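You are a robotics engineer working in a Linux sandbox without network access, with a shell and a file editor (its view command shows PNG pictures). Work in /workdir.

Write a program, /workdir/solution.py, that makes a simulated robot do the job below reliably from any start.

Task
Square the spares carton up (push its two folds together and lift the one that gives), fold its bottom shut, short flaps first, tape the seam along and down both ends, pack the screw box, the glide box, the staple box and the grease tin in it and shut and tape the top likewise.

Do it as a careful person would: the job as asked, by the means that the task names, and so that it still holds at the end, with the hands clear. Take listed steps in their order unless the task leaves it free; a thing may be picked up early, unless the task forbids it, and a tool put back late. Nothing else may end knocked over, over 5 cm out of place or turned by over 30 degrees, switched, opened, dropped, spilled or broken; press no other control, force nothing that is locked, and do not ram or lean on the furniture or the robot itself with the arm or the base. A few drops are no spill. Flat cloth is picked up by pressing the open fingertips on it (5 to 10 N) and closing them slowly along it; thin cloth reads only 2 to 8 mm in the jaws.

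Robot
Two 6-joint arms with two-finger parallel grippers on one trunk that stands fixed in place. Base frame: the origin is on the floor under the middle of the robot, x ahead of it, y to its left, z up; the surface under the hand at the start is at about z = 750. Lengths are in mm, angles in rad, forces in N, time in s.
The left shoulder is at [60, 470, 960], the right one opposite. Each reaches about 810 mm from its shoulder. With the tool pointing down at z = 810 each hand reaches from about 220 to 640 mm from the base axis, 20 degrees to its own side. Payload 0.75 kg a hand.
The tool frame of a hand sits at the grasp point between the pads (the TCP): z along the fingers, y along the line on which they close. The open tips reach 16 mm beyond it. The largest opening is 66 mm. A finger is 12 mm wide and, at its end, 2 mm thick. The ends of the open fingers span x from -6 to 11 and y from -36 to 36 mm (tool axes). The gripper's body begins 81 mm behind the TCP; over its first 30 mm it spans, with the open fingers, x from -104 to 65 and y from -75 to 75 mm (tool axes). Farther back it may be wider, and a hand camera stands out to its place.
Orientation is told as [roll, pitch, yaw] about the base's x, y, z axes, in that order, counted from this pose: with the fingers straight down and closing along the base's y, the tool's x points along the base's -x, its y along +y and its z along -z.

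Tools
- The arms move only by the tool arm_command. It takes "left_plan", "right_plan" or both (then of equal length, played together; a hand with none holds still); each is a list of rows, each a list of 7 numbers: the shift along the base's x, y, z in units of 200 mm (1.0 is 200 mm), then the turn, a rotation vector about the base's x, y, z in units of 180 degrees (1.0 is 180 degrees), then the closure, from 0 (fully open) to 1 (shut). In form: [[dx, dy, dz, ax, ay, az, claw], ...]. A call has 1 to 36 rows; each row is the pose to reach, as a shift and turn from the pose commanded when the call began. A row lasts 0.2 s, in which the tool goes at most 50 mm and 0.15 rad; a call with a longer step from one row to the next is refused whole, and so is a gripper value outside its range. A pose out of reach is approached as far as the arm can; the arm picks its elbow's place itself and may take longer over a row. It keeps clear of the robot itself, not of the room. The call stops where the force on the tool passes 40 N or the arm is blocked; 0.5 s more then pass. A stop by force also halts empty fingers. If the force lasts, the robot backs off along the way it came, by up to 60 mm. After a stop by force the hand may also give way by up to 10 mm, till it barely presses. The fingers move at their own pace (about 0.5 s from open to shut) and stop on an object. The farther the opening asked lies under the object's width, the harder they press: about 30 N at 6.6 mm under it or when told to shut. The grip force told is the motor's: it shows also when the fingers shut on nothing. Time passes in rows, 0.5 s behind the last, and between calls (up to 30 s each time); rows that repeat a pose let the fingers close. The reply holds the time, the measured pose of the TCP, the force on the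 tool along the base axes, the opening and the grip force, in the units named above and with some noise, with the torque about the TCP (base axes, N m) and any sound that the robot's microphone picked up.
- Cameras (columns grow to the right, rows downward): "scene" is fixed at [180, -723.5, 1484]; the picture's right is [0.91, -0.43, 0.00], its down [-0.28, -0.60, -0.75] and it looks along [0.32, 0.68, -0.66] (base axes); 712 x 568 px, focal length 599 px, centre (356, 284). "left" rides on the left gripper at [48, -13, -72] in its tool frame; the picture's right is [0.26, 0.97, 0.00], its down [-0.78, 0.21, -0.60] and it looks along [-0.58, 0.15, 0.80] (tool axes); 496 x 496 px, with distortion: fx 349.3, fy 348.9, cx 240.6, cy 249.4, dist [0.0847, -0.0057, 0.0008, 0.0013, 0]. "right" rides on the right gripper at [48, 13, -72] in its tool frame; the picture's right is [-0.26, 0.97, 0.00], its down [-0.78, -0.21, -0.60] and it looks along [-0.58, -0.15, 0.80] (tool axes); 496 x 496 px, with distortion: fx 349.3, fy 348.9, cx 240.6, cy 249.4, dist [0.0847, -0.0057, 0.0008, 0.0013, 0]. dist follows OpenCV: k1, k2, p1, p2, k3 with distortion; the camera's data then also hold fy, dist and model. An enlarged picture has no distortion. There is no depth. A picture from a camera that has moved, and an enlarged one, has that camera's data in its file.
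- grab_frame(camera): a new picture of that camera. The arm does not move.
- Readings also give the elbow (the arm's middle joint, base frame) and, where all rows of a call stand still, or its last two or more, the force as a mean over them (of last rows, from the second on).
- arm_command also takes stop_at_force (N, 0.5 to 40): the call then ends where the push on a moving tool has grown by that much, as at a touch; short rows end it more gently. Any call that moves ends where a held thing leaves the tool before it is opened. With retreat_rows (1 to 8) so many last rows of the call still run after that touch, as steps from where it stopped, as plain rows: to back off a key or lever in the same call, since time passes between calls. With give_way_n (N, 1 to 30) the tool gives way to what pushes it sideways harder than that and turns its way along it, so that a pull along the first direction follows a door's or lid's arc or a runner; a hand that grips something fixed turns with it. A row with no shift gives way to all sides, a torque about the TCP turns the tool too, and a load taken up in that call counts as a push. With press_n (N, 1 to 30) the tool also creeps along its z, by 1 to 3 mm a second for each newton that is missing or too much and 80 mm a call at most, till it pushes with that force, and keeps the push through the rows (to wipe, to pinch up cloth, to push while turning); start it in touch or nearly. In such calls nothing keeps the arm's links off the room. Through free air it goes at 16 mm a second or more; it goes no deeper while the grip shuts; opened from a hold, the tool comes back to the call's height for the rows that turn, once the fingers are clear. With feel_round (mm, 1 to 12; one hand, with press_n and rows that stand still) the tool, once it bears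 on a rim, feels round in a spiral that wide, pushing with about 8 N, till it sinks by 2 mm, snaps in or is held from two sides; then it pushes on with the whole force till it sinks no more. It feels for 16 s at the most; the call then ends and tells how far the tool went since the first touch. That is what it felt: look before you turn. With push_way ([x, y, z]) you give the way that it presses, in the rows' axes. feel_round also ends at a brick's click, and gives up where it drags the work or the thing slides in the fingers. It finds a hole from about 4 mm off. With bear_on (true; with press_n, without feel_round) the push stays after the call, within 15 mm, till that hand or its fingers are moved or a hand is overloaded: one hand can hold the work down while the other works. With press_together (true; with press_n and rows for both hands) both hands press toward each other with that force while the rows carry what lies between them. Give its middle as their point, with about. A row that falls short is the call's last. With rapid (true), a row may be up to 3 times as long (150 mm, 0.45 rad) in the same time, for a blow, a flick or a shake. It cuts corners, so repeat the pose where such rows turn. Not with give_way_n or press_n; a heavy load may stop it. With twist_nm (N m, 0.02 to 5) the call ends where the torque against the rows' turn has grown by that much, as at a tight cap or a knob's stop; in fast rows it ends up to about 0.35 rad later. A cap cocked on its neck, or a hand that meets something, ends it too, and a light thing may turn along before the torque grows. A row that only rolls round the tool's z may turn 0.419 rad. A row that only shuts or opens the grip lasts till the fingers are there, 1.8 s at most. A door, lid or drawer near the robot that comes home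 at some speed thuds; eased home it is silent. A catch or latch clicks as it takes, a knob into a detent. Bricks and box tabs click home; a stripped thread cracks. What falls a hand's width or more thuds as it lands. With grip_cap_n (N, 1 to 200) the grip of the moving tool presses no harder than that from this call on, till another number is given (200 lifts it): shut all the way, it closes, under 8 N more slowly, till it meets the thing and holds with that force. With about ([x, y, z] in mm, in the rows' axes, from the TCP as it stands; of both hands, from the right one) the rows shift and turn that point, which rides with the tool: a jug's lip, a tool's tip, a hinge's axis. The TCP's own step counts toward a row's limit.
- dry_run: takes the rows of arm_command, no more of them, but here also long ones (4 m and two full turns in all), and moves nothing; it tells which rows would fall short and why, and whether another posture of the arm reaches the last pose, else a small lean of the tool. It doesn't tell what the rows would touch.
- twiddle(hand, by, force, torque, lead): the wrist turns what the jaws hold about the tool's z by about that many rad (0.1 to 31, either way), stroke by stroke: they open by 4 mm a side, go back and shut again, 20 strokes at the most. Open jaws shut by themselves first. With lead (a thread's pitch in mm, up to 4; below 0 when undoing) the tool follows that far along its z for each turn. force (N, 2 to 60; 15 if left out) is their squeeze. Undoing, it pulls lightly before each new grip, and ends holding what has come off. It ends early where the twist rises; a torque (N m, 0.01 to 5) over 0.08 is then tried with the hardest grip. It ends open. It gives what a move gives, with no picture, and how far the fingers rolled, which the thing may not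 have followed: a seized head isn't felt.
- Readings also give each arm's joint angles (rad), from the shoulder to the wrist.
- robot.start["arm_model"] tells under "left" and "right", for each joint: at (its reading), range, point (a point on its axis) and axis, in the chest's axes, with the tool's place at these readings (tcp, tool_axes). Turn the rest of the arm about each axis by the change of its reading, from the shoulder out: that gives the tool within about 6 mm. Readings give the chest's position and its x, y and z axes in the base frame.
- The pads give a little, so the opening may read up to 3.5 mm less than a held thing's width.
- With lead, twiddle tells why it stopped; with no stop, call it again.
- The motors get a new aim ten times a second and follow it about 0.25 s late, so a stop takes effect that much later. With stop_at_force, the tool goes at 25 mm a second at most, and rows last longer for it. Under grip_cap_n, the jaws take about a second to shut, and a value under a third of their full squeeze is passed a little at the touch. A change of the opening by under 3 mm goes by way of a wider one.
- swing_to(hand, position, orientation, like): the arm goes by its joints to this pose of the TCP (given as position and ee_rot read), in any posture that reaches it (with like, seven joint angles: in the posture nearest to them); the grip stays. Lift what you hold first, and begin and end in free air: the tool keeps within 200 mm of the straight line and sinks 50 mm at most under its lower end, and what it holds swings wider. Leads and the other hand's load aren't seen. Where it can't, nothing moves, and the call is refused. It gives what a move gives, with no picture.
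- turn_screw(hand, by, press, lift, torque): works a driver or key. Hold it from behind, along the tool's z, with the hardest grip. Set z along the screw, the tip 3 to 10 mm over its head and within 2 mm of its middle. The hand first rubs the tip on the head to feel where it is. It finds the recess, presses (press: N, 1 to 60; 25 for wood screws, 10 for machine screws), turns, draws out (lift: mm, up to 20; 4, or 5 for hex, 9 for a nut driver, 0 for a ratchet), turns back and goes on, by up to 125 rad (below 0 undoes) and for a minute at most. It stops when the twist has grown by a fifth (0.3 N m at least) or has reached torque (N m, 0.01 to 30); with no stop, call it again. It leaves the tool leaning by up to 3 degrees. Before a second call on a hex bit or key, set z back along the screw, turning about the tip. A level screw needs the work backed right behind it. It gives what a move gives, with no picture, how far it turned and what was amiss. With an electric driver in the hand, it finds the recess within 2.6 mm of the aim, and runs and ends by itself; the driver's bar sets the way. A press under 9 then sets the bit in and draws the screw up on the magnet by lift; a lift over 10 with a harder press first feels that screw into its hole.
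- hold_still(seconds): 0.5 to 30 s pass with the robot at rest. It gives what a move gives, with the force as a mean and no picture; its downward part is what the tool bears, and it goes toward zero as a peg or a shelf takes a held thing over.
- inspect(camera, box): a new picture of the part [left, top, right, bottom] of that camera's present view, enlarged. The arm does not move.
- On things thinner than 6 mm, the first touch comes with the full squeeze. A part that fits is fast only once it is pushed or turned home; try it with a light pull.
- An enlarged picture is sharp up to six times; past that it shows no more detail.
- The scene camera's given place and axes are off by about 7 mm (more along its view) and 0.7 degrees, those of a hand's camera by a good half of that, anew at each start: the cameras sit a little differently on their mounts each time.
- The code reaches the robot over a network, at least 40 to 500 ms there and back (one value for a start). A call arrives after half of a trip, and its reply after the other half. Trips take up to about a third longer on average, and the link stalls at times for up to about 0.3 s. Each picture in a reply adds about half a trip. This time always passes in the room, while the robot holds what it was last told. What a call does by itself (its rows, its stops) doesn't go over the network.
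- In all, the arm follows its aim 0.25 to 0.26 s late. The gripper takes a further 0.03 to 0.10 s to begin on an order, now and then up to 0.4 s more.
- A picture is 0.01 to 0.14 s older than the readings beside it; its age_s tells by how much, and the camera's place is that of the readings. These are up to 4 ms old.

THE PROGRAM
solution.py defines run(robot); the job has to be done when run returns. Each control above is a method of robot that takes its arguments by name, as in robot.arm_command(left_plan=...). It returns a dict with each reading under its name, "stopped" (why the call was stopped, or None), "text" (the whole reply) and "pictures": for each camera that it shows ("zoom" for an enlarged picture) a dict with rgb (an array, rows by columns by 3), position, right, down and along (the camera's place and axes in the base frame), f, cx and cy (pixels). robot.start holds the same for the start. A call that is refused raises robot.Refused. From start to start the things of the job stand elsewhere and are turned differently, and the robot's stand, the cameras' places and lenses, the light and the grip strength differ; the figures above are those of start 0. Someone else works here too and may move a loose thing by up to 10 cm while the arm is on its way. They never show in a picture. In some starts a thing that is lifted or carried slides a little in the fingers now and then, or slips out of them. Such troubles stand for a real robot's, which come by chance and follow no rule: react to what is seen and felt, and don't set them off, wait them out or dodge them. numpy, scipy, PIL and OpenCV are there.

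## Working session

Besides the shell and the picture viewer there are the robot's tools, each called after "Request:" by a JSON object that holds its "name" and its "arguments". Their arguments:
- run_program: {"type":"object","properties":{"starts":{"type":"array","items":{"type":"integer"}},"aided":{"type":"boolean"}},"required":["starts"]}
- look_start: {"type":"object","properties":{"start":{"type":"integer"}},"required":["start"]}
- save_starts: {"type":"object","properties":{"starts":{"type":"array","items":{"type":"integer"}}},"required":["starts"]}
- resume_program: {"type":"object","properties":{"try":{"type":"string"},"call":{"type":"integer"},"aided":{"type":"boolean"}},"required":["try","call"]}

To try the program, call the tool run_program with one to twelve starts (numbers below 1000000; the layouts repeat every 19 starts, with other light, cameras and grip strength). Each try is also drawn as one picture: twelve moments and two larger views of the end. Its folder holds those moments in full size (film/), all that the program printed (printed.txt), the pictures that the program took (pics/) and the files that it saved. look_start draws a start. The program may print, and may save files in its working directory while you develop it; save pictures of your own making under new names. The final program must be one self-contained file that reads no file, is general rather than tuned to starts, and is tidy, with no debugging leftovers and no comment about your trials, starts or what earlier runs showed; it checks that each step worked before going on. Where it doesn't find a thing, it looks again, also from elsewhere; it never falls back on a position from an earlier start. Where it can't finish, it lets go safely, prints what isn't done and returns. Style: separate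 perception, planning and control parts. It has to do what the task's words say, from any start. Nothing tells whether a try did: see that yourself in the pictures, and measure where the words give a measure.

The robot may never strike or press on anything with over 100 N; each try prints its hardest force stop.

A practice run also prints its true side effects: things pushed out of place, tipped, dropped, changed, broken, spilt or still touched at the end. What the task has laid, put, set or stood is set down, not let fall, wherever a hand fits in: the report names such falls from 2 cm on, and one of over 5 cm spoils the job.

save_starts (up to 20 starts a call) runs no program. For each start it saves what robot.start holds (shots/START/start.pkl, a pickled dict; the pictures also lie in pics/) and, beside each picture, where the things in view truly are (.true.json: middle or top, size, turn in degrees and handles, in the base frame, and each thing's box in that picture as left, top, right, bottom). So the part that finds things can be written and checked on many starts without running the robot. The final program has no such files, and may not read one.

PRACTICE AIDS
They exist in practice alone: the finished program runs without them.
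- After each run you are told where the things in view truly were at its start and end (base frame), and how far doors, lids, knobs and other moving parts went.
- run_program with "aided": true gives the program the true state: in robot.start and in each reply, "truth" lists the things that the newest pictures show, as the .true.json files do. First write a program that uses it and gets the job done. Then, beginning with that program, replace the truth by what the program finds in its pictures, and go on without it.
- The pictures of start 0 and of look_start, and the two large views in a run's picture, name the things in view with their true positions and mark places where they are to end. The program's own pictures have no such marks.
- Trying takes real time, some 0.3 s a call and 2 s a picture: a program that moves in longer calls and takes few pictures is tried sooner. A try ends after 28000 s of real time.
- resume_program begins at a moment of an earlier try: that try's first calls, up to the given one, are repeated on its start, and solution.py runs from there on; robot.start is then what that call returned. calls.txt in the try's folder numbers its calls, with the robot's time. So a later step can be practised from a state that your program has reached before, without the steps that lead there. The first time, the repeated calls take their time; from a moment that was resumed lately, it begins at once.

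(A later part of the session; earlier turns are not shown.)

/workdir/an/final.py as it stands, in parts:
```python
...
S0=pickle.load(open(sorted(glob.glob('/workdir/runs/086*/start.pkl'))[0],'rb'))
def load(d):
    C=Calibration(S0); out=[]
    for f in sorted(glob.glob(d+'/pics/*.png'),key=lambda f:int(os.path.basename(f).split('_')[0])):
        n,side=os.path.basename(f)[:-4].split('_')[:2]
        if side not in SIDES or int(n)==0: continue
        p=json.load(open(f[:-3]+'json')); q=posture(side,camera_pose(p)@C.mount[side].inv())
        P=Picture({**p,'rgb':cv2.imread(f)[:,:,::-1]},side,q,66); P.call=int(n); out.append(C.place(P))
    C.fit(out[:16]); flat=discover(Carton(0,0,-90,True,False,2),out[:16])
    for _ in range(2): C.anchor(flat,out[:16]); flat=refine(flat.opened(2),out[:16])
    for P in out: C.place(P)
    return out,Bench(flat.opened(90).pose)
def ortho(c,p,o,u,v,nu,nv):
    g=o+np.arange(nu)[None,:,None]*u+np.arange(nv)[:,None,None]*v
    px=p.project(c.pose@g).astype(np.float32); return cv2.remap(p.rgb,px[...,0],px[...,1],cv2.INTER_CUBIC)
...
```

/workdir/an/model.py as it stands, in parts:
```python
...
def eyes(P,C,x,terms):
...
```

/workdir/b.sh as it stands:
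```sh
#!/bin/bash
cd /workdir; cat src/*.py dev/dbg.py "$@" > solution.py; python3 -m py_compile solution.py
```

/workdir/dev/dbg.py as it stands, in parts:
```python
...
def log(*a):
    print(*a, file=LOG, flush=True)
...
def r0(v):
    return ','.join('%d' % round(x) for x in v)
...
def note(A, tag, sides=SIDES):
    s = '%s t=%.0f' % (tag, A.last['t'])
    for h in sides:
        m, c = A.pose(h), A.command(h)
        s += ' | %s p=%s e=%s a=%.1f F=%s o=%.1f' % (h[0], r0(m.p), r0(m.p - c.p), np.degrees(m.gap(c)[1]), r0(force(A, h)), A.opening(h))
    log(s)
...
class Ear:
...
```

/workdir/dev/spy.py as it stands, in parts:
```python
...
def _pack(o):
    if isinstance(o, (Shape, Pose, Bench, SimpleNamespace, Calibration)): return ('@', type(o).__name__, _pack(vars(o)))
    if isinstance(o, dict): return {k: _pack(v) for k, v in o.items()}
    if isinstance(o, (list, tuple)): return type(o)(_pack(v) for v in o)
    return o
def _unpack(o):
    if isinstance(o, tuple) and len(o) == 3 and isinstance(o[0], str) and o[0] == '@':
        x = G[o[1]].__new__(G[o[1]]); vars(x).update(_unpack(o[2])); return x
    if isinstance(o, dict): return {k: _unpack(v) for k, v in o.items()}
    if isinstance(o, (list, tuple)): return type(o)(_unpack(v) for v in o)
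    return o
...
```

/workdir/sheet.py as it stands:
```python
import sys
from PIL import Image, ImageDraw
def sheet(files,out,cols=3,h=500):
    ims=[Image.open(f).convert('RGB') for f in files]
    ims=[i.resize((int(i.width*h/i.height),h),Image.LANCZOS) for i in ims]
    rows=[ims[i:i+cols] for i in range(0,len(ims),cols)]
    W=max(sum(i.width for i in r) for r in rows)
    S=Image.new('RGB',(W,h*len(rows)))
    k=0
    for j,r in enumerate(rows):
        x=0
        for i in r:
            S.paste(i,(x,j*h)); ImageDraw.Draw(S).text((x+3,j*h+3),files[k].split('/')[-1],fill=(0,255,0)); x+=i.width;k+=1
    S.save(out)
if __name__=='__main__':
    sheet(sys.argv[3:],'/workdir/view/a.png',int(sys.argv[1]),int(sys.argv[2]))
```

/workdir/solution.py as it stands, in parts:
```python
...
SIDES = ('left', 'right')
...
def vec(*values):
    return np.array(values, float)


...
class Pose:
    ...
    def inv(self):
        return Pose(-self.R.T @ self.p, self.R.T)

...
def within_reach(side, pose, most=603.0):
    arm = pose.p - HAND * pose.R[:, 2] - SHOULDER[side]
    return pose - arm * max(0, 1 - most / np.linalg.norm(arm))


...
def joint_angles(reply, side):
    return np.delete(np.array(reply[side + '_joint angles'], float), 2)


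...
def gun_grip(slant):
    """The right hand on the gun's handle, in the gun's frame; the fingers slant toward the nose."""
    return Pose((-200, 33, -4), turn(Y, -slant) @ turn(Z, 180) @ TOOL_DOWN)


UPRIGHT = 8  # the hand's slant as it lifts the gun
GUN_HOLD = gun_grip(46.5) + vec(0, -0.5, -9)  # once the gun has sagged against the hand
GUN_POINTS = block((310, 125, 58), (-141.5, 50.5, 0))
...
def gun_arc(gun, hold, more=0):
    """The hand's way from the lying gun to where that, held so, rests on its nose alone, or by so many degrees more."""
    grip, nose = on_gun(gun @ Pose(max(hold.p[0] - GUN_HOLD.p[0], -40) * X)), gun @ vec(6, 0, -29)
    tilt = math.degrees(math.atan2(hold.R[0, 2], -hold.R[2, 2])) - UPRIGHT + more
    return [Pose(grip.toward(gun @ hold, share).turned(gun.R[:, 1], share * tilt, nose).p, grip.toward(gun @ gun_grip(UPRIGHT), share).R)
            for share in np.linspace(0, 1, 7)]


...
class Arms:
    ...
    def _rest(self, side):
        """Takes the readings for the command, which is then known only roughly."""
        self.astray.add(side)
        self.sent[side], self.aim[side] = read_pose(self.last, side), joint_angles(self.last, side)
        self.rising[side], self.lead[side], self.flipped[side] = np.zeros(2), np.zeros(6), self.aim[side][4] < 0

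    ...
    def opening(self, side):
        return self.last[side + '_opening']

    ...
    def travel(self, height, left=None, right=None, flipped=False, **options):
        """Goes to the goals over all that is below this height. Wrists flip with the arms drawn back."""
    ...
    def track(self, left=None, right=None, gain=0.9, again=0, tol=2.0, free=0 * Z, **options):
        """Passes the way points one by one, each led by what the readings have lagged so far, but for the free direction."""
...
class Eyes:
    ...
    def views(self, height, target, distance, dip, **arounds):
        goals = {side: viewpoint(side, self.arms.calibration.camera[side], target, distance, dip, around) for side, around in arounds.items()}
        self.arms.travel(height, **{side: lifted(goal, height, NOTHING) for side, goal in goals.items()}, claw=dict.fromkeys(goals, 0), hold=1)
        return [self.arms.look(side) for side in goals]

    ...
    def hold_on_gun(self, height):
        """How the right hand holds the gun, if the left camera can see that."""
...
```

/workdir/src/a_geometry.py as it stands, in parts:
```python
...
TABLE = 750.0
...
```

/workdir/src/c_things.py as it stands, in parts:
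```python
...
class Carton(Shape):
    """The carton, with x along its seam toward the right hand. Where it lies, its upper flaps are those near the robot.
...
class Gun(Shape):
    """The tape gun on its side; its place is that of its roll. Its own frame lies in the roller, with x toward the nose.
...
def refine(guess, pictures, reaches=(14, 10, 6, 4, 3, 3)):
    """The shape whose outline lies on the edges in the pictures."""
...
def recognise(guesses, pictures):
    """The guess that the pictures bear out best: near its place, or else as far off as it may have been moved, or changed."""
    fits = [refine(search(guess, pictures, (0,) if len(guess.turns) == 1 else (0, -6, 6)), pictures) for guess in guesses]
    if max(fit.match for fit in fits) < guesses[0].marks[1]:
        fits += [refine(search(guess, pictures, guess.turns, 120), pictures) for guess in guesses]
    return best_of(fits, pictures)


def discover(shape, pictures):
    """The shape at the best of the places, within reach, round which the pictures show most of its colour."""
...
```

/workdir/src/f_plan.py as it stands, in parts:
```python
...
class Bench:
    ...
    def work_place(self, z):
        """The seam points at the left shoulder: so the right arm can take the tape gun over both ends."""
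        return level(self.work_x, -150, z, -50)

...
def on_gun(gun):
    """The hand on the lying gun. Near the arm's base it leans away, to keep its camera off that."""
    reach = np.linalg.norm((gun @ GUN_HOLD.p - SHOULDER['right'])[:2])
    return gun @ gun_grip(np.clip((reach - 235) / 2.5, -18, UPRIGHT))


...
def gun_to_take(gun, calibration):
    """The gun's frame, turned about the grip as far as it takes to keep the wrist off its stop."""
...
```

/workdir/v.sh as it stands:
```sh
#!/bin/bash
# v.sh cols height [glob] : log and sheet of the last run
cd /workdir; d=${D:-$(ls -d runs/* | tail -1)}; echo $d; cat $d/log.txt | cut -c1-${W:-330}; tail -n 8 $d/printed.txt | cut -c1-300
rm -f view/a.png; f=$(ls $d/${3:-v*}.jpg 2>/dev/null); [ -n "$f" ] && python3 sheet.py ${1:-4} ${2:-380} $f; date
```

View /workdir/view/gun182.png

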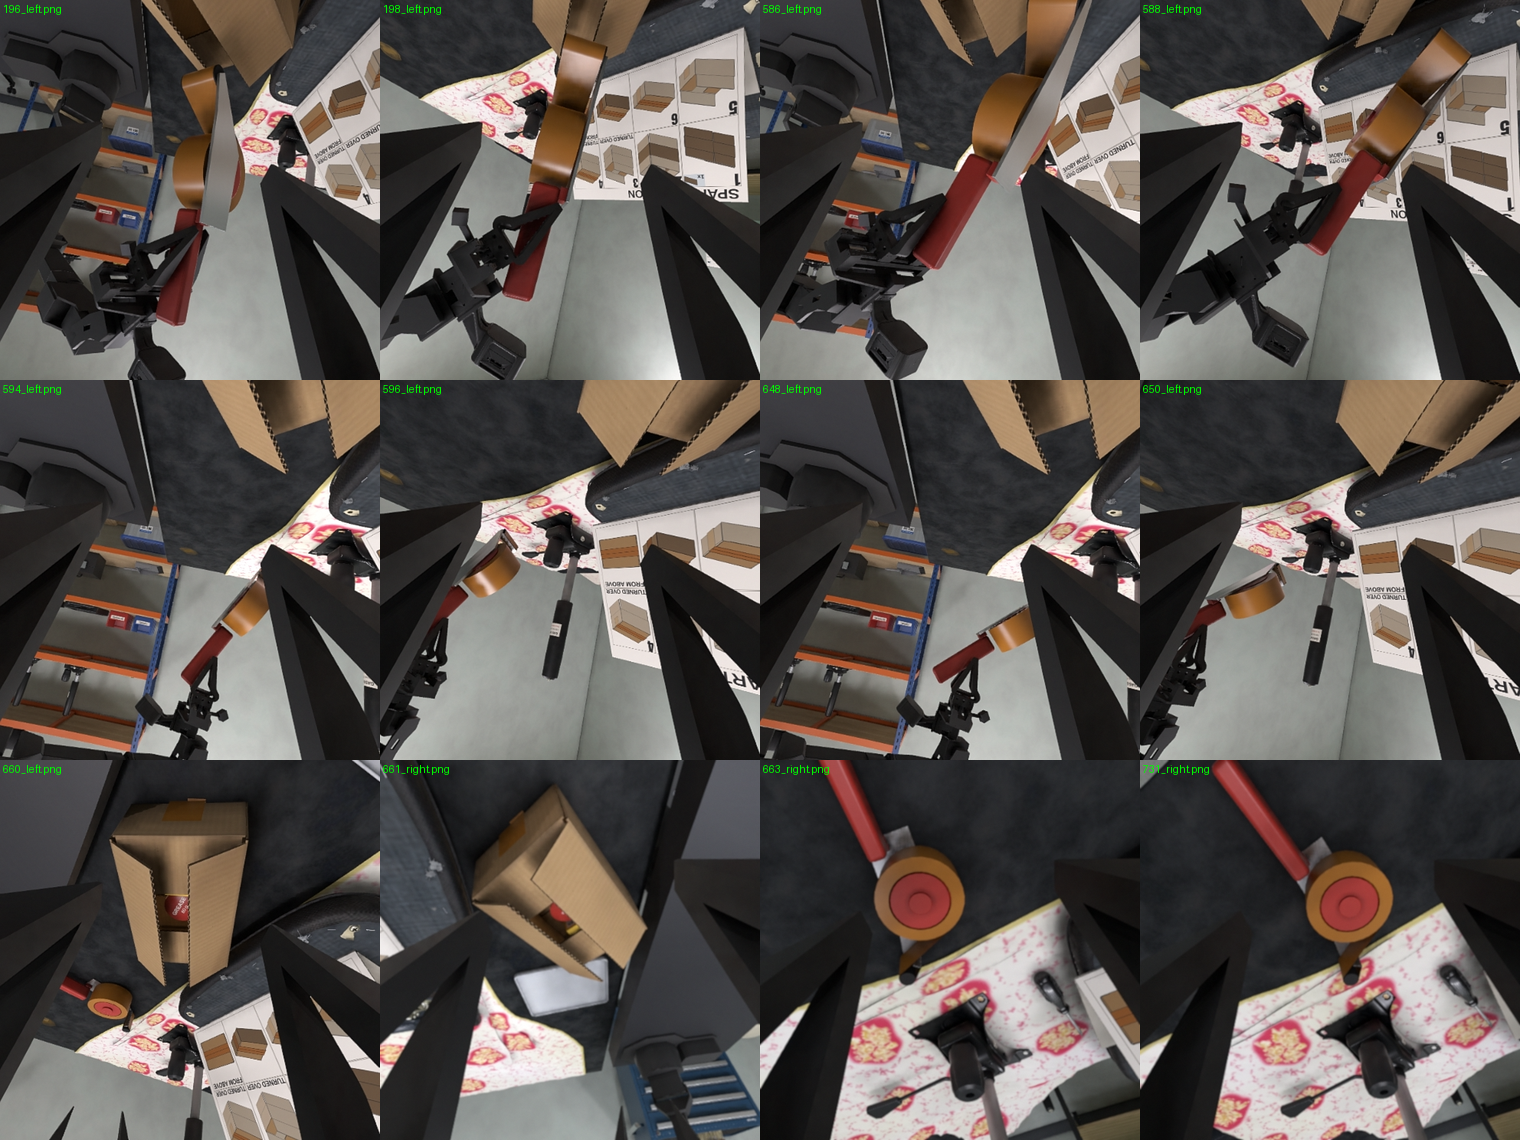

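```bash
cd /workdir && sed -n 188,230p src/f_plan.py; sed -n 141,190p src/c_things.py; sed -n 50,66p src/h_eyes.py; echo ====; cat lib.py; echo ====; cat res.py; echo ====; cat dev/probe.py; echo ====; cat dev/slid.py; echo ====; cat dev/dbg.py; echo ====; cat dev/spy.py
```

```text
    """The shut hand where it bends its long flap to this angle; it is swung outward, so that only its tip touches."""
    pose = finger(box, side, (-3, 77 - 57 * sin(angle), 50 + 57 * cos(angle)), 48, swing=-28)
    return pushing(side, pose, force * (box.R @ vec(0, END[side] * cos(angle), -sin(angle))), FINGERTIP)


def gun_grip(slant):
    """The right hand on the gun's handle, in the gun's frame; the fingers slant toward the nose."""
    return Pose((-200, 33, -4), turn(Y, -slant) @ turn(Z, 180) @ TOOL_DOWN)


UPRIGHT = 8  # the hand's slant as it lifts the gun
GUN_HOLD = gun_grip(46.5) + vec(0, -0.5, -9)  # once the gun has sagged against the hand
GUN_POINTS = block((310, 125, 58), (-141.5, 50.5, 0))


def is_firm(hold):
    """Whether the end of the handle still bears on the hand."""
    return hold.p[0] > GUN_HOLD.p[0] - 10 and np.all(np.less(hold.gap(GUN_HOLD), (20, 0.2)))


def on_gun(gun):
    """The hand on the lying gun. Near the arm's base it leans away, to keep its camera off that."""
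    reach = np.linalg.norm((gun @ GUN_HOLD.p - SHOULDER['right'])[:2])
    return gun @ gun_grip(np.clip((reach - 235) / 2.5, -18, UPRIGHT))


def gun_arc(gun, hold, more=0):
    """The hand's way from the lying gun to where that, held so, rests on its nose alone, or by so many degrees more."""
    grip, nose = on_gun(gun @ Pose(max(hold.p[0] - GUN_HOLD.p[0], -40) * X)), gun @ vec(6, 0, -29)
    tilt = math.degrees(math.atan2(hold.R[0, 2], -hold.R[2, 2])) - UPRIGHT + more
    return [Pose(grip.toward(gun @ hold, share).turned(gun.R[:, 1], share * tilt, nose).p, grip.toward(gun @ gun_grip(UPRIGHT), share).R)
            for share in np.linspace(0, 1, 7)]


def gun_to_take(gun, calibration):
    """The gun's frame, turned about the grip as far as it takes to keep the wrist off its stop."""
    def cost(frame):
        roll = calibration.readings('right', on_gun(frame), False)[5]
        return frame.gap(gun)[1] + 10 * max(0, abs(roll) - 2.98)

    return min((gun.turned(Z, angle, on_gun(gun).p) for angle in range(-14, 15)), key=cost)


class Gun(Shape):
    """The tape gun on its side; its place is that of its roll. Its own frame lies in the roller, with x toward the nose.

    Its state goes on with the angle by which it lies canted."""

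    name, colour, spread = 'tape gun', 'orange', vec(30, 30, 1.5, 15, 3)
    ROLL = vec(-105.5, 60, 0)
    PARTS = [('orange', drum(54.6, 49, ROLL)), ('red', block((132, 21.3, 30), (-230.5, 33, -0.5)))]
    size = vec(110, 110, 58)

    @property
    def frame(self):
        return self.pose @ Pose(-self.ROLL)

    def variants(self):
        """A poor match may be that of the roll alone."""
        return [self.like(self.state + (0, 0, 0, angle, 0)) for angle in range(-176, 180, 8) if self.match < self.marks[1]]

    def parts(self):
        frame = self.frame.turned(self.frame.R[:, 0], self.state[4], self.pose.p)
        return [(colour, frame @ part) for colour, part in self.PARTS]


class HeldGun(Shape):
    """The gun in a hand; its state is the shift and the turn (in degrees) by which it differs from the hold it should have."""

    spread, marks = vec(6, 1.5, 4, 3, 4, 2), (0.35, 0.45)

    def __init__(self, hand, hold):
        super().__init__(*np.zeros(6))
        self.hand, self.usual = hand, hold

    @property
    def hold(self):
        return Pose(self.usual.p + self.state[:3], spin(np.radians(self.state[3:])) @ self.usual.R)

    @property
    def frame(self):
        return self.hand @ self.hold.inv()

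    def variants(self):
        """It may have slid along its handle, and then have swung down."""
        changes = itertools.product((-75, -50, -25, 0, 20), range(-24, 97, 12)) if self.match < self.marks[1] else []
        return [self.like([slide, 0, 0, 0, -swing, 0]) for slide, swing in changes]

    def parts(self):
        return [(colour, self.frame @ part) for colour, part in Gun.PARTS]


# ======================================================================================
        self.pictures = [self.arms.look(side)]
        seen = refine(shape, self.pictures)
        if seen.match < 0.8 * shape.marks[0] or shape.pose.gap(seen.pose)[0] > 14:
            raise Unseen(f'the {shape.name} is not where it was seen')
        return seen

    def hold_on_gun(self, height):
        """How the right hand holds the gun, if the left camera can see that."""
        guess = HeldGun(self.arms.pose('right'), GUN_HOLD)
        self.pictures = []
        for around in (-25, 20):
            self.pictures += self.views(height, guess.frame @ vec(-130, 45, 0), 340, 25, left=around)
        gun = best_of([refine(guess, self.pictures, (24, 16, 10, 6, 4, 3, 3))], self.pictures)
        return gun and gun.hold


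====
import os; os.environ['OMP_NUM_THREADS']=os.environ['OPENBLAS_NUM_THREADS']='1'
import glob,pickle,json,time,sys
for f in sorted(glob.glob('/workdir/src/*.py')): exec(compile(open(f).read(),f,'exec'))
np.set_printoptions(precision=2,suppress=True,linewidth=200)
def trace(side, ways, show=True, n=8, flipped=False):
    q0=None; worst=9; fast=0
    for i,(a,b) in enumerate(zip(ways[:1]+ways[:-1],ways)):
        for s in np.linspace(0,1,n+1)[1:]:
            P=a.toward(b,s); q=posture(side,P,flipped)
            if q0 is not None: fast=max(fast,np.abs(q-q0).max())
            q0=q; worst=min(worst,leeway(side,P,flipped))
        if show: print(i,P.p.round(),round(stretch(side,P)),q)
    return round(worst,2),round(fast,2)
def grid(ims,cols,h=None,out='/workdir/view/a.png'):
    h=h or ims[0].shape[0]; ims=[cv2.resize(i,(int(i.shape[1]*h/i.shape[0]),h),interpolation=cv2.INTER_AREA if i.shape[0]>h else cv2.INTER_CUBIC) for i in ims]
    rows=[np.hstack(ims[i:i+cols]) for i in range(0,len(ims),cols)]; W=max(r.shape[1] for r in rows)
    cv2.imwrite(out,np.vstack([np.pad(r,((0,0),(0,W-r.shape[1]),(0,0))) for r in rows])[:,:,::-1])
def records(run):
    out=[]; fh=open(glob.glob(f'/workdir/runs/{run}*/rec.pkl')[0],'rb')
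    while True:
        try: out.append(pickle.load(fh))
        except EOFError: return out
def pictures(run):
    out=[]; R=records(run); C=Calibration(pickle.load(open(glob.glob(f'/workdir/runs/{run}*/start.pkl')[0],'rb'))); C.assume(R[-1][4] if len(R[-1][4])==34 else np.c_[R[-1][4][:24].reshape(2,12),np.zeros((2,5))].ravel()/C.SPREAD)
    last=None
    for i,(name,k,r,sent,err) in enumerate(R):
        if 'left_joint angles' in r: last=r
        for n,p in r.get('pictures',{}).items():
            side=k['camera']
            if side not in SIDES or last is None: continue
            q=posture(side,camera_pose(p)@C.mount[side].inv(),joint_angles(last,side)[4]<0)
            P=Picture({**p,'rgb':cv2.imdecode(p['rgb'],1)},side,q,last[side+'_opening']); P.reply=r; P.cal=C; P.call=i; P.last=last
            P.truth={t['name'].replace('spares carton ', ''): t for t in r.get('truth', [])}; out.append(P)
    try: C._balance(out[:16])
    except Exception: pass
    C.cast={s:np.nan_to_num(c,nan=1) for s,c in C.cast.items()}
    for P in out: C.place(P)
    return out
def draw(shape,pic,k=1):
    im=cv2.resize(pic.rgb,None,fx=k,fy=k,interpolation=cv2.INTER_CUBIC); im[cv2.resize(pic.clear,None,fx=k,fy=k)<.5]//=2; im[cv2.resize(pic.clear,None,fx=k,fy=k)<.5,2]+=40
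    for sh in shape if isinstance(shape,list) else [shape]:
        if sh is None: continue
        parts=sh.parts(); o=Outline(parts,pic)
        if len(o.rows)==0: continue
        g,pl=o.edges(parts,3)
        for p,gg,w in zip(pic.project(o.points(parts)),g,pl): cv2.circle(im,tuple(np.round(((p+.5)*k-.5)*4).astype(int)),5,(0,255,0) if w>.5 and abs(gg)<2.2 else (255,0,255),-1,shift=2)
    return im
def survey_of(run):
    A=pictures(run); C=A[0].cal; f=f'/workdir/an/e_{run}.pkl'
    if os.path.exists(f): C.assume(pickle.load(open(f,'rb')))
    T={}
    for p in A: C.place(p); T.update(p.truth)
    return A,T
def true_item(T,n):
    t=T[n]; return Item(n,*t['centre'][:2],t['foot_top_z'][0],t['yaw']+90*(t['size'][1]>t['size'][0]))
def crop(im,c,r):
    c=np.nan_to_num(c)
    x,y=int(np.clip(c[0]-r,0,im.shape[1]-2*r)),int(np.clip(c[1]-r,0,im.shape[0]-2*r)); return im[y:y+2*r,x:x+2*r]
====
# res.py run call : writes /tmp/r.py which resumes the job at that saved state
import sys,pickle,zlib,base64,glob
d=glob.glob(f'/workdir/runs/{sys.argv[1]}*')[0]; c=int(sys.argv[2])
enc=lambda b: repr(base64.b85encode(zlib.compress(b)))
st=pickle.load(open(d+'/start.pkl','rb')); st['pictures']={k:{a:b for a,b in v.items() if a!='rgb'} for k,v in st['pictures'].items()}
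open('/tmp/r.py','w').write(f"START = {enc(pickle.dumps(st))}\ndef main(job): resume(job, {enc(open(f'{d}/state_{c}.pkl','rb').read())}, {c})\n")
print(d, pickle.load(open(f'{d}/state_{c}.pkl','rb'))['step'])
====
import pickle
def run(robot):
    out=[robot.start]+[robot.grab_frame(camera=c) for c in ('left','right','scene')]
    pickle.dump(out,open('probe.pkl','wb'))
====
TLOG=0; STEPS=7; Job.TRIES=6
_SL=[(22,0),(45,1),(56,1),(30,0)]
_tg=take_gun
def take_gun(arms, gun):
    if _SL:
        s,fail=_SL.pop(0); log('   INJECT slide',s); _tg(arms, gun @ Pose(-s*X))
        if fail: raise Slip('injected')
    else: _tg(arms, gun)
def _pl(out,*a):
    g=TRUTH.get('red tape gun',{}); log('      gun',{k:g.get(k) for k in ('centre','yaw','tilt')})
_wrap(G,'put_gun',_pl)
def _w2(out, arms, *a, **k):
    if _sys._getframe(2).f_code.co_name=='put_gun' or _sys._getframe(3).f_code.co_name=='put_gun': note(arms,'      p',['right'])
_wrap(Arms,'move',_w2)
====
import pickle
LOG = open('log.txt', 'w')
def log(*a):
    print(*a, file=LOG, flush=True)
def r1(v):
    return np.round(np.asarray(v, float), 1).tolist()
def r0(v):
    return ','.join('%d' % round(x) for x in v)
def force(A, s): return np.array(A.last.get(s + '_mean force', A.last[s + '_ft_force']))
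def note(A, tag, sides=SIDES):
    s = '%s t=%.0f' % (tag, A.last['t'])
    for h in sides:
        m, c = A.pose(h), A.command(h)
        s += ' | %s p=%s e=%s a=%.1f F=%s o=%.1f' % (h[0], r0(m.p), r0(m.p - c.p), np.degrees(m.gap(c)[1]), r0(force(A, h)), A.opening(h))
    log(s)
TRUTH = {}
class Ear:
    A = None; calls = 0
    def __init__(self, robot):
        self.r = robot; self.start = dict(robot.start); self.Refused = robot.Refused; Ear.E = self
        Ear.take(robot.start)
        if 'START' in globals(): self.start = pickle.loads(__import__('zlib').decompress(__import__('base64').b85decode(START)))
        pickle.dump(self.start, open('start.pkl', 'wb'))
    @staticmethod
    def take(r): TRUTH.update({t['name'].replace('spares carton ', ''): t for t in r.get('truth', [])})
    def __getattr__(self, name):
        f = getattr(self.r, name)
        def call(**k):
            out = Ear.last = f(**k); Ear.take(out); Ear.calls += 1
            rec = {a: b for a, b in out.items() if a != 'text'}
            if 'pictures' in rec: rec['pictures'] = {n: {**p, 'rgb': cv2.imencode('.png', p['rgb'])[1]} for n, p in rec['pictures'].items()}
            with open('rec.pkl', 'ab') as fh:
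                pickle.dump((name, k, rec, {s: (c.p, c.R) for s, c in Ear.A.sent.items()}, Ear.A.calibration.errors), fh)
            for l in out['text'].split('\n'):
                if l.startswith('heard'): log('      ~', '%.1f' % out['t'], l)
            if out.get('stopped'): log('      ! stopped', '%.1f' % out['t'], str(out['stopped'])[:120])
            for key in out:
                if 'out of reach' in key: log('      ! ', key, str(out[key])[:100])
            return out
        return call
def scene(tag=''):
    scene.n = getattr(scene, 'n', 0) + 1
    cv2.imwrite('v%02d_%s.jpg' % (scene.n, tag), Ear.E.grab_frame(camera='scene')['pictures']['scene']['rgb'][:, :, ::-1], [1, 92])
====
import traceback, time as _time
def _st(s):
    return '%s [%s] m=%.2f d=%.1f' % (s.name, r0(s.state), s.match, s.doubt) + (' %s%s' % ('L' if s.lying else 'S', 'c' if s.lower_shut else 'o') if isinstance(s, Carton) else '')
def _true(s):
    T = {t['name'].replace('spares carton ', ''): t for t in Ear.last.get('truth', [])} if hasattr(Ear, 'last') else {}
    T = {**TRUTH, **T}
    try:
        if isinstance(s, Carton):
            l, r = (vec(*T[n]['centre']) for n in ('left wall', 'right wall'))
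            return ' | true %s yaw %.0f' % (r0((l + r) / 2), bearing(r - l)) + ' ' + ' '.join('%s%.0f' % (''.join(w[0] for w in n.split()), t['now']) for n, t in T.items() if 'now' in t and abs(t['now']) > 2.5 and ('flap' in n or n == 'left wall'))
        if isinstance(s, Item):
            t = T[s.name]; return ' | true %s yaw %.0f' % (r0(t['centre']), t['yaw'] + 90 * (t['size'][1] > t['size'][0]))
        if isinstance(s, Gun):
            g = T['red tape gun']; return ' | true %s yaw %.1f' % (r0((level(*g['centre'], g['yaw']) @ Pose((141.5, -50.5, 0)) @ Gun.ROLL)), g['yaw'])
    except KeyError: pass
    return ''
def _wrap(owner, name, after=None, before=None):
    get, put = ((lambda: owner[name]), (lambda f: owner.__setitem__(name, f))) if isinstance(owner, dict) else ((lambda: getattr(owner, name)), (lambda f: setattr(owner, name, f)))
    f = get()
    def g(*a, **k):
        if before: before(*a, **k)
        out = f(*a, **k)
        if after: after(out, *a, **k)
        return out
    put(g)
G = globals()
def _now(): return 't=%.0f c=%d' % (Ear.A.last['t'], Ear.calls)
SNAP = True
def _snap(tag):
    if SNAP: last = Ear.last; scene(tag); Ear.last = last
_wrap(G, 'recognise', lambda out, g, p: log('    see', _st(out) + _true(out) if out else 'NOTHING ' + _st(g[0]), _now()))
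_wrap(G, 'discover', lambda out, g, p: log('    disc', _st(out) + _true(out) if out else 'NOTHING ' + g.name))
_wrap(Eyes, 'confirm', lambda out, *a: log('    conf', _st(out) + _true(out), _now()))
def _hl(out, fits, pics, *a):
    if fits and isinstance(fits[0], HeldGun):
        log('    hold', 'NONE' if not out else '%s m=%.2f d=%.1f' % (r1(out.state), out.match, out.doubt), 'first m=%.2f n=%d' % (fits[0].match, len(fits)), 'o=%.1f' % Ear.A.opening('right'), _now())
        if out and 'red tape gun' in TRUTH:
            _snap('hold'); T = true_gun(out.frame); H = T.inv() @ out.hand; log('      true', r1(H.p - GUN_HOLD.p), r1(np.degrees(rotvec(H.R @ GUN_HOLD.R.T))))
_wrap(G, 'best_of', _hl)
_wrap(Eyes, 'survey', lambda out, e, *a: log('    survey doubt %.1f' % e.arms.calibration.doubt, _now()))
_wrap(G, 'tape_cover', lambda out, *a: log('    cover', np.round(out, 2).tolist()))
for _n in ('lift_fold', 'overbend', 'carry', 'slide', 'splay_long_flaps', 'fold_short_flaps', 'fold_long_flaps', 'take_gun', 'lay_strip', 'put_gun', 'set_down'):
    _wrap(G, _n, lambda out, *a, _n=_n, **k: (log('   ', _n, 'done', '' if out is None else r1(out), r1(list(a[1].floor.values())) if _n == 'lift_fold' else '', _now()), _snap(_n)))
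def _attempt(self, name, work, is_done, _f=Job.attempt):
    def work2(count):
        log('==', name, count, _now())
        try: work(count)
        except self.troubles as e:
            log('   TROUBLE', repr(e)[:150], _now(), '@', ' < '.join('%s:%d' % (f.name, f.lineno) for f in traceback.extract_tb(e.__traceback__)[::-1] if f.name not in ('g', 'work2', '_take_reply', 'call'))[:150]); note(self.arms, '    '); _snap('trouble'); raise
    return _f(self, name, work2, is_done)
Job.attempt = _attempt
def run(robot):
    job = Job(Ear(robot)); Ear.A = job.arms; Ear.job = job
    try:
        if 'main' not in G and 'STEPS' in G: steps = job.steps()[:STEPS]; job.steps = lambda: list(steps)
        main(job) if 'main' in G else job.run()
    except Exception:
        log(traceback.format_exc()[-1500:])
    log('END', _now())
_wrap(G, 'short_flap_angle', lambda out, c, side, p: log('    short', side, out))
WATCH = {}
import sys as _sys
def _watch(out, arms, *a, **k):
    f = _sys._getframe(); names = []
    while f: names.append(f.f_code.co_name); f = f.f_back
    hit = next((n for n in names if n in WATCH and n != 'parts'), None)
    if hit and 'travel' not in names:
        K = Ear.job.carton.pose; s = '      %s' % _now()
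        for h in SIDES:
            s += ' | %s e=%s F=%s o=%.0f' % (r0(K.inv() @ (arms.pose(h) @ vec(3, 0, 16))), r0((arms.pose(h).p - arms.command(h).p) @ K.R), r0(force(arms, h) @ K.R), arms.opening(h))
        if WATCH[hit]:
            _snap('w_' + hit); s += ' || ' + ' '.join('%s%.0f(%s)' % (''.join(w[0] for w in n.split()), t.get('now', 0), r0(K.inv() @ vec(*t['centre']))) for n, t in TRUTH.items() if n in WATCH.get('parts', ()))
        log(s)
_wrap(Arms, 'move', _watch)
def _pack(o):
    if isinstance(o, (Shape, Pose, Bench, SimpleNamespace, Calibration)): return ('@', type(o).__name__, _pack(vars(o)))
    if isinstance(o, dict): return {k: _pack(v) for k, v in o.items()}
    if isinstance(o, (list, tuple)): return type(o)(_pack(v) for v in o)
    return o
def _unpack(o):
    if isinstance(o, tuple) and len(o) == 3 and isinstance(o[0], str) and o[0] == '@':
        x = G[o[1]].__new__(G[o[1]]); vars(x).update(_unpack(o[2])); return x
    if isinstance(o, dict): return {k: _unpack(v) for k, v in o.items()}
    if isinstance(o, (list, tuple)): return type(o)(_unpack(v) for v in o)
    return o
def _save(job, name, *a):
    st = {'step': name, 'job': _pack({k: v for k, v in vars(job).items() if k not in ('arms', 'eyes', 'troubles', 'steps')}),
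          'arms': _pack({k: v for k, v in vars(job.arms).items() if k != 'robot' and k != 'last'}), 'last': {k: v for k, v in job.arms.last.items() if k not in ('pictures', 'truth')}, 'truth': dict(TRUTH)}
    pickle.dump(st, open('state_%d.pkl' % Ear.calls, 'wb'))
_wrap(Job, 'attempt', before=_save)
def resume(job, blob, call):
    import base64, zlib
    st = pickle.loads(zlib.decompress(base64.b85decode(blob))); Ear.calls = call
    vars(job).update(_unpack(st['job'])); vars(job.arms).update(_unpack(st['arms'])); job.arms.last = st['last']; TRUTH.update(st['truth'])
    steps = job.steps(); steps = steps[[s[0] for s in steps].index(st['step']):]
    steps = steps[:G.get('STEPS', 99)]; job.steps = lambda: list(steps)
    job.arms.astray = set(getattr(job.arms, 'astray', ()))
    job.run()
Job.TRIES = 3
def true_gun(G0):
    from scipy.optimize import least_squares
    g = TRUTH['red tape gun']
    def make(x): return Pose(G0.p + x[:3], spin(x[3:] / 100) @ G0.R)
    def res(x):
        T = make(x); yaw = math.radians(g['yaw'])
        return np.r_[T @ vec(-141.5, 50.5, 0) - g['centre'], T @ vec(-234.5, 33, 0) - g['handles'][0], math.degrees(math.acos(T.R[2, 2])) - g['tilt'],
                     57 * (T.R[1, 0] * math.cos(yaw) - T.R[0, 0] * math.sin(yaw)), x[3:] * .03]
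    return make(least_squares(res, np.zeros(6)).x)
def _tlog(out, S, point, hand):
    if not G.get('TLOG'): return
    if TLOG > 1: Ear.E.grab_frame(camera='left'); Ear.E.grab_frame(camera='right')
    _snap('tape'); l, r = (vec(*TRUTH[n]['centre']) for n in ('left wall', 'right wall')); K = level(*(l + r) / 2, bearing(r - l))
    B = hand @ S.hold.inv(); T = K.inv() @ true_gun(B); top = vec(0, 0, 51.5); z = T.R[:, 2]; want = S.bearing(*point) @ S.hold.inv()
    pickle.dump((Ear.calls, point, _pack(S.box), _pack(S.hold), _pack(K), _pack(T), _pack(hand)), open('tlog.pkl', 'ab'))
    log('     want', r0(S.box.inv() @ want.p - top), 'read', r0(S.box.inv() @ B.p - top), 'TRUE', r0(T.p - top), 'lean %.0f y%.0f t%.0f' % (math.degrees(math.atan2(-T.R[0, 0], -T.R[2, 0])), math.degrees(math.asin(z[0])), math.degrees(math.asin(z[2]))),
        'slip', r0(np.degrees(rotvec(B.R.T @ K.R @ T.R))), 'box', r0(S.box.inv() @ K.p), '%.1f' % (K.yaw - S.box.yaw), 'L', r0(force(Ear.A, 'left') @ K.R))
_wrap(Strip, 'steer', _tlog)
```

```bash
cd /workdir && sed -n 1,48p src/h_eyes.py && cat src/e_ways.py && cat > an/mk182.py <<'E'
from lib import *
import zlib,base64
src=open('/workdir/an/final.py').read().split("def ortho")[0]; exec(src)
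sp=open('/workdir/dev/spy.py').read(); exec(sp[sp.index('def _pack'):sp.index('def _unpack')])
P,B=load('/workdir/runs/113_start182'); by={p.call:p for p in P}
import gc; C=[o for o in gc.get_objects() if isinstance(o,Calibration)]
print(len(C))
E
sed -i 's/    return out,Bench(flat.opened(90).pose)/    load.C=C; return out,Bench(flat.opened(90).pose)/' an/final.py
cat > an/mk182.py <<'E'
from lib import *
import zlib,base64
exec(open('/workdir/an/final.py').read().split("def ortho")[0])
sp=open('/workdir/dev/spy.py').read(); exec(sp[sp.index('def _pack'):sp.index('def _unpack')])
P,B=load('/workdir/runs/113_start182'); by={p.call:p for p in P}; C=load.C
w=B.work_place(800)
c=recognise([Carton(*w.p[:2],-50,False,True,90,(70,88,47,47))],[by[571],by[572]]); print('carton',c.state,c.match)
for n in (38,159,182,253,574,663,731):
    g=discover(Gun(0,0,TABLE,0,0),[by[n]]); print(n,g and (g.state,round(g.match,2)))
    if n==574: gun=g
gun=refine(gun,[by[577]]); home=gun_to_take(gun.frame,C); print(home.p,home.yaw,on_gun(home).p)
st=dict(cal=_pack(C),job=_pack(dict(carton=c,bench=B,gun=gun,gun_home=home)))
pickle.dump(st,open('/workdir/an/st182.pkl','wb'))
S=dict(S0); S['pictures']={k:{a:b for a,b in v.items() if a!='rgb'} for k,v in S['pictures'].items()}; S.pop('truth',None)
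enc=lambda o: repr(base64.b85encode(zlib.compress(pickle.dumps(o))))
open('/workdir/dev/st182.py','w').write(f"START = {enc(S)}\nSTATE = {enc(st)}\n")
E
time ./py an/mk182.py; ls -la dev/st182.py
```

```text
# ======================================================================================
# Control: looking
# ======================================================================================

class Eyes:
    """Takes the hands to where their cameras see a thing, and finds it. Height is that of the free air."""

    ANGLES = [(0, 1.0), (-22, 1.1), (10, 1.2)]  # how far round the thing each new look is, and how much farther off

    def __init__(self, arms):
        self.arms, self.pictures = arms, []

    def survey(self, height, shift=0.0):
        """Pictures of the table from many postures, to which the calibration is then fitted."""
        self.pictures = []
        for joints in SURVEY:
            self.arms.travel(height, *(forward(side, np.add(joints, shift)) for side in SIDES), claw=dict.fromkeys(SIDES, 0), hold=1)
            self.pictures += [self.arms.look(side) for side in SIDES]
        self.arms.calibration.fit(self.pictures)
        return self.pictures

    def views(self, height, target, distance, dip, **arounds):
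        goals = {side: viewpoint(side, self.arms.calibration.camera[side], target, distance, dip, around) for side, around in arounds.items()}
        self.arms.travel(height, **{side: lifted(goal, height, NOTHING) for side, goal in goals.items()}, claw=dict.fromkeys(goals, 0), hold=1)
        return [self.arms.look(side) for side in goals]

    def find(self, guesses, height, distance, dip, least=1, **arounds):
        """Looks from so many places at least, and from more where the thing isn't surely seen."""
        self.pictures, found = [], None
        for count, (more, farther) in enumerate(self.ANGLES, 1):
            target = (found or guesses[0]).pose.p
            self.pictures += self.views(height, target, distance * farther, dip, **{side: a + more for side, a in arounds.items()})
            found = recognise(guesses, self.pictures)
            if found and count >= least and (count > 1 or found.match > found.marks[1]):
                return found
        raise Unseen(f'the {guesses[0].name} was not found')

    def look_about(self, shapes, height, side, places, earlier):
        """Looks at one place after the other, and adds to the earlier pictures, till several show all these things."""
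        found, self.pictures = {}, list(earlier)
        for place in places:
            self.pictures += self.views(height, place, 400, 62, **{side: 0})
            found = {shape.name: discover(shape, self.pictures) for shape in shapes}
            if len(self.pictures) > 1 and all(found.values()):
                break
        return {name: shape for name, shape in found.items() if shape}

    def confirm(self, shape, side):
# ======================================================================================
# Planning: ways through free air, and places to look from
# ======================================================================================

HAND_POINTS = np.array([(x, y, z) for x in (-33, 0, 38) for y in np.linspace(-75, 75, 9) for z in (-78, -103)]
                       + [(65, y, z) for y in (-25, 0, 25) for z in (-72, -95)]
                       + [(-108, y, z) for y in (-25, 25) for z in (-100, -143)]
                       + [(x, y, z) for x in (-35, 35) for y in (-35, 35) for z in (-140, -200, -240)], float)
FINGER_POINTS = np.array([(x, y, z) for x in (-6, 11) for y, z in ((-36, 16), (36, 16), (-42, -10), (42, -10))], float)
FINGERTIP = vec(3, 0, 16)
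STAND_TOP = 832.0
STAND = SimpleNamespace(pose=level(-135, 0, STAND_TOP - 50, 0), size=vec(600, 1400, 100))
NOTHING = np.zeros((0, 3))
PARKED = (0.55, -0.35, 1.7)
SURVEY = [(0.8, -0.05, 2.1, -1.35, 0.55, -0.55), (1.0, -0.5, 2.35, -1.35, 0.55, -1.65), (0.75, 0.15, 1.2, -0.5, 1.45, -2.05),
          (0.65, 0.4, 0.85, -0.05, 1.9, 0.35), (0.25, -0.2, 2.1, 1.1, 1.1, 0.25), (0.2, 0.45, 1.15, 1.2, 1.65, 1.15),
          (-0.65, -0.25, 2.2, 1.15, 1.2, 2.25), (-0.45, 0.2, 1.45, 1.1, 1.75, 0.7)]


def clearance(pose, things, points=HAND_POINTS):
    """How far the hand's body keeps from these things."""
    gaps = [np.abs(thing.pose.inv() @ (pose @ points)) - thing.size / 2 for thing in things]
    return min([(np.linalg.norm(np.maximum(d, 0), axis=1) + np.minimum(d.max(1), 0)).min() for d in gaps], default=99)


def lifted(pose, height, load):
    """The pose, raised till all of the hand and its load is above this height."""
    return pose + max(0, height - (pose @ np.r_[HAND_POINTS, FINGER_POINTS, load])[:, 2].min()) * Z


def way_over(side, start, end, flipped, height, load):
    """Straight up to this height, across with an even run of the joints, and straight down."""
    first, last = (within_reach(side, lifted(pose, height, load), 598) for pose in (start, end))
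    a, b, way = posture(side, first, flipped), posture(side, last, flipped), []
    for q in np.linspace(a, b, 2 + int(np.max(np.abs(b - a) * (2, 2, 2, 1, 1, 1)) / 0.2))[1:-1]:
        for _ in range(3):
            q[:3] = posture(side, lifted(forward(side, q), height, load))[:3]
        way.append(forward(side, q))
    return [first, *way, last, end]


def viewpoint(side, mount, target, distance, dip, around=0):
    """The upright hand whose camera sees the target over the fingertips, from its shoulder's side or so far round it."""
    heading = turn(Z, around) @ unit((target - SHOULDER[side]) * (1, 1, 0))
    sight = heading * cos(dip) - Z * sin(dip)
    R = aim(sight, np.cross(Z, heading)) @ aim(mount.R @ vec(0, -0.2, 1), Y).T
    return within_reach(side, Pose(target - distance * sight - R @ mount.p, R), 585)


carton [ 330.42 -149.09  748.96  -54.78   91.93   74.53   87.99   46.99   47.45] 0.8258760308826363
38 (array([ 405.2 , -570.28,  749.53,    0.63,   -1.85]), np.float64(0.94))
159 (array([ 403.1 , -569.38,  750.53,    0.51,   -1.06]), np.float64(0.85))
182 (array([ 402.43, -576.03,  750.48,   -0.91,   -1.05]), np.float64(0.86))
253 (array([ 400.73, -572.41,  750.46,   -0.19,   -1.09]), np.float64(0.85))
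574 (array([ 400.87, -572.49,  750.48,   -0.22,   -1.17]), np.float64(0.87))
663 (array([ 381.43, -596.57,  750.09,  -10.78,   -1.06]), np.float64(0.74))
731 (array([ 398.45, -571.22,  750.11,    0.37,   -1.24]), np.float64(0.85))
[ 506.75 -632.99  779.97] -0.1575094729236918 [ 306.84 -599.44  775.97]
-rw-r--r-- 1 agent agent 12767 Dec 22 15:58 dev/st182.py
real	0m23.714s
user	0m17.904s
sys	0m1.624s
```

```bash
cd /workdir && cat > dev/r182.py <<'E'
def restore(job):
    import base64, zlib
    st = pickle.loads(zlib.decompress(base64.b85decode(STATE))); A = job.arms
    A.calibration = _unpack(st['cal']); vars(job).update(_unpack(st['job']))
    A.last = Ear.E.hold_still(seconds=0.5)
    for s in SIDES: A._rest(s)
    if A.opening('right') < 40: A.claw['right'] = 1; A.load['right'] = GUN_HOLD.inv() @ GUN_POINTS
    return A
def gun_truth(tag):
    last = Ear.last
    for c in ('right',):
        r = Ear.E.grab_frame(camera=c)
    Ear.last = last
    g = {t['name']: t for t in r.get('truth', [])}.get('red tape gun', {})
    log('      gun', tag, {k: g.get(k) for k in ('centre', 'yaw', 'tilt', 'foot_top_z')}, 'q', np.round(joint_angles(Ear.A.last, 'right'), 2).tolist())
def left_pic(tag):
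    left_pic.n = getattr(left_pic, 'n', 0) + 1; last = Ear.last
    cv2.imwrite('v%02d_%s.jpg' % (left_pic.n, tag), Ear.E.grab_frame(camera='left')['pictures']['left']['rgb'][::-1, ::-1, ::-1].copy()); Ear.last = last
E
cat > /tmp/w.py <<'E'
SNAP = False
def main(job):
    A = restore(job); note(A, 'start')
    A.travel(job.height, right=job.gun_home @ gun_grip(UPRIGHT) + vec(70, 0, 330), hold=1); note(A, 'above', ['right']); gun_truth('above')
    hold = job.eyes.hold_on_gun(job.height) or GUN_HOLD
    job.eyes.views(job.height, vec(300, -600, 880), 420, 20, left=0)
    way = gun_arc(job.gun_home, hold)[::-1]
    log('way', [r0(w.p) for w in way])
    try:
        for rise in (60, 12):
            A.track(right=within_reach('right', way[0] + rise * Z, 595), step=20); note(A, 'rise %d' % rise, ['right']); gun_truth(''); left_pic('r%d' % rise)
    except Trouble as e:
        note(A, 'stop', ['right']); gun_truth('stop'); left_pic('stop')
        A.last = Ear.E.hold_still(seconds=1); note(A, 'still', ['right'])
E
./b.sh dev/spy.py dev/st182.py dev/r182.py /tmp/w.py
```

```text
(no output)
```

Request:
{"name": "resume_program", "arguments": {"try": "113_start182", "call": 536, "aided": true}}

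```text
start 182: the program ran to its end; ended at 1122 s after 21 calls; force stops 1, the hardest at 40 N; side effects: tape gun is still touched; picture: runs/114_start182/film.png
truly, at the start (base frame, mm): spares carton middle [370.0, -106.0, 752.0], turned -92.0 degrees; screw box middle [384.0, 136.0, 771.0], turned 96.0 degrees; spares carton inside top [328.0, -105.0, 828.0], turned -92.0 degrees; glide box middle [270.0, 216.0, 781.0], turned 96.0 degrees; staple box middle [372.0, 227.0, 768.0], turned 96.0 degrees; grease tin middle [280.0, 125.0, 774.0], turned 96.0 degrees; picking tray middle [327.0, 176.0, 757.0], turned 96.0 degrees; spares carton left bottom flap middle [289.0, -69.0, 758.0], turned to 0.0 degrees (shut 90.0, open 0.0); spares carton front bottom flap middle [284.0, -104.0, 752.0], turned to 0.0 degrees (shut 90.0, open 0.0); spares carton left wall middle [371.0, -71.0, 758.0], turned to 2.0 degrees (shut 90.0, open 0.0); screw middle [536.0, -26.0, 821.0], turned -90.0 degrees; spares carton back bottom flap middle [280.0, -253.0, 761.0], turned to 0.0 degrees (shut 90.0, open 0.0); spares carton back wall middle [366.0, -256.0, 761.0], turned to 178.0 degrees (shut 90.0, open 0.0); spares carton left top flap middle [454.0, -73.0, 758.0], turned to 0.0 degrees (shut 90.0, open 0.0); spares carton right bottom flap middle [282.0, -289.0, 754.0], turned to -0.0 degrees (shut 90.0, open 0.0); spares carton front top flap middle [457.0, -109.0, 752.0], turned to 0.0 degrees (shut 90.0, open 0.0)
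truly, at the end (base frame, mm): spares carton middle [389.0, -104.0, 800.0], turned -55.0 degrees; staple box middle [291.0, -94.0, 826.0], turned 35.0 degrees; red tape gun middle [405.0, -591.0, 858.0], turned -2.0 degrees; spares carton back top flap middle [290.0, -180.0, 873.0], turned to 48.9 degrees (shut 90.0, open 0.0); spares carton back wall middle [267.0, -197.0, 800.0], turned to 92.5 degrees (shut 90.0, open 0.0); spares carton left top flap middle [287.0, -89.0, 845.0], turned to 88.6 degrees (shut 90.0, open 0.0); spares carton right top flap middle [369.0, -212.0, 844.0], turned to 90.1 degrees (shut 90.0, open 0.0); spares carton front top flap middle [366.0, -120.0, 873.0], turned to 48.4 degrees (shut 90.0, open 0.0); spares carton right wall middle [392.0, -242.0, 800.0], turned to 87.5 degrees (shut 90.0, open 0.0); spares carton left bottom flap middle [287.0, -89.0, 755.0], turned to 89.7 degrees (shut 90.0, open 0.0); spares carton front bottom flap middle [358.0, -126.0, 752.0], turned to 90.0 degrees (shut 90.0, open 0.0); tension knob middle [664.0, -689.0, 846.0], turned to 720.0 degrees (shut 0.0, open 2160.0); flat screwdriver middle [718.0, -492.0, 764.0], turned 6.0 degrees; rocking housing middle [719.0, -685.0, 809.0], turned to -0.0 degrees (shut 0.0, open 12.0); tilt mechanism middle [730.0, -685.0, 773.0], turned -87.0 degrees; gas lift column middle [746.0, -684.0, 1078.0], slid to 100.0 (shut 0.0, open 100.0)
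truly, parts that move: spares carton left bottom flap turns from 90 (shut) to 0 (open) degrees: 0 at the start, 0 to 161.8 on the way, 89.7 at the end; spares carton front bottom flap turns from 90 (shut) to 0 (open) degrees: 0 at the start, 0 to 90.3 on the way, 90 at the end; spares carton left wall turns from 90 (shut) to 0 (open) degrees: 2 at the start, 2 to 135 on the way, 87.5 at the end; spares carton back bottom flap turns from 90 (shut) to 0 (open) degrees: 0 at the start, 0 to 90.3 on the way, 90 at the end; spares carton back wall turns from 90 (shut) to 0 (open) degrees: 178 at the start, 45 to 178 on the way, 92.5 at the end; spares carton left top flap turns from 90 (shut) to 0 (open) degrees: 0 at the start, 0 to 92.1 on the way, 88.6 at the end; spares carton right bottom flap turns from 90 (shut) to 0 (open) degrees: -0 at the start, -0 to 159.3 on the way, 89.7 at the end; spares carton front top flap turns from 90 (shut) to 0 (open) degrees: 0 at the start, -37.6 to 90.3 on the way, 48.4 at the end
```

```bash
cd /workdir && ./v.sh 2 700
```

```text
runs/114_start182
start t=1088 | l p=219,-42,1200 e=0,0,0 a=0.0 F=3,-18,11 o=66.1 | r p=372,-184,1154 e=0,0,0 a=0.0 F=3,3,-4 o=21.9
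above t=1100 | r p=379,-599,1104 e=2,0,-2 a=0.7 F=-6,3,-10 o=21.9
      gun above {'centre': [407.0, -584.0, 1012.0], 'yaw': -1.0, 'tilt': 59, 'foot_top_z': [865.0, 1159.0]} q [-0.44, -0.13, 1.58, 0.08, 1.59, 2.74]
    hold NONE first m=0.00 n=12 o=21.9 t=1109 c=12
way ['362,-600,892', '348,-600,875', '335,-600,857', '325,-600,838', '317,-600,818', '311,-600,797', '307,-599,776']
rise 60 t=1117 | r p=360,-601,955 e=-2,-1,3 a=0.3 F=-2,-1,7 o=21.8
      gun  {'centre': [406.0, -585.0, 873.0], 'yaw': -1.0, 'tilt': 45, 'foot_top_z': [744.0, 1002.0]} q [-0.47, -0.12, 2.08, 0.1, 1.08, 2.69]
      ! stopped 1119.3 stopped in row 3 (right hand): the force on the tool passed its limit at 40 N (the readings are from after the stop); th
stop t=1119 | r p=351,-605,926 e=0,0,0 a=0.0 F=-4,1,-1 o=21.9
      gun stop {'centre': [405.0, -591.0, 857.0], 'yaw': -2.0, 'tilt': 35, 'foot_top_z': [745.0, 970.0]} q [-0.48, -0.08, 2.15, 0.09, 1.0, 2.68]
still t=1122 | r p=351,-606,926 e=1,0,1 a=0.1 F=-4,1,-2 o=21.9
END t=1122 c=21
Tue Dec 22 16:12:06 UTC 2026
```

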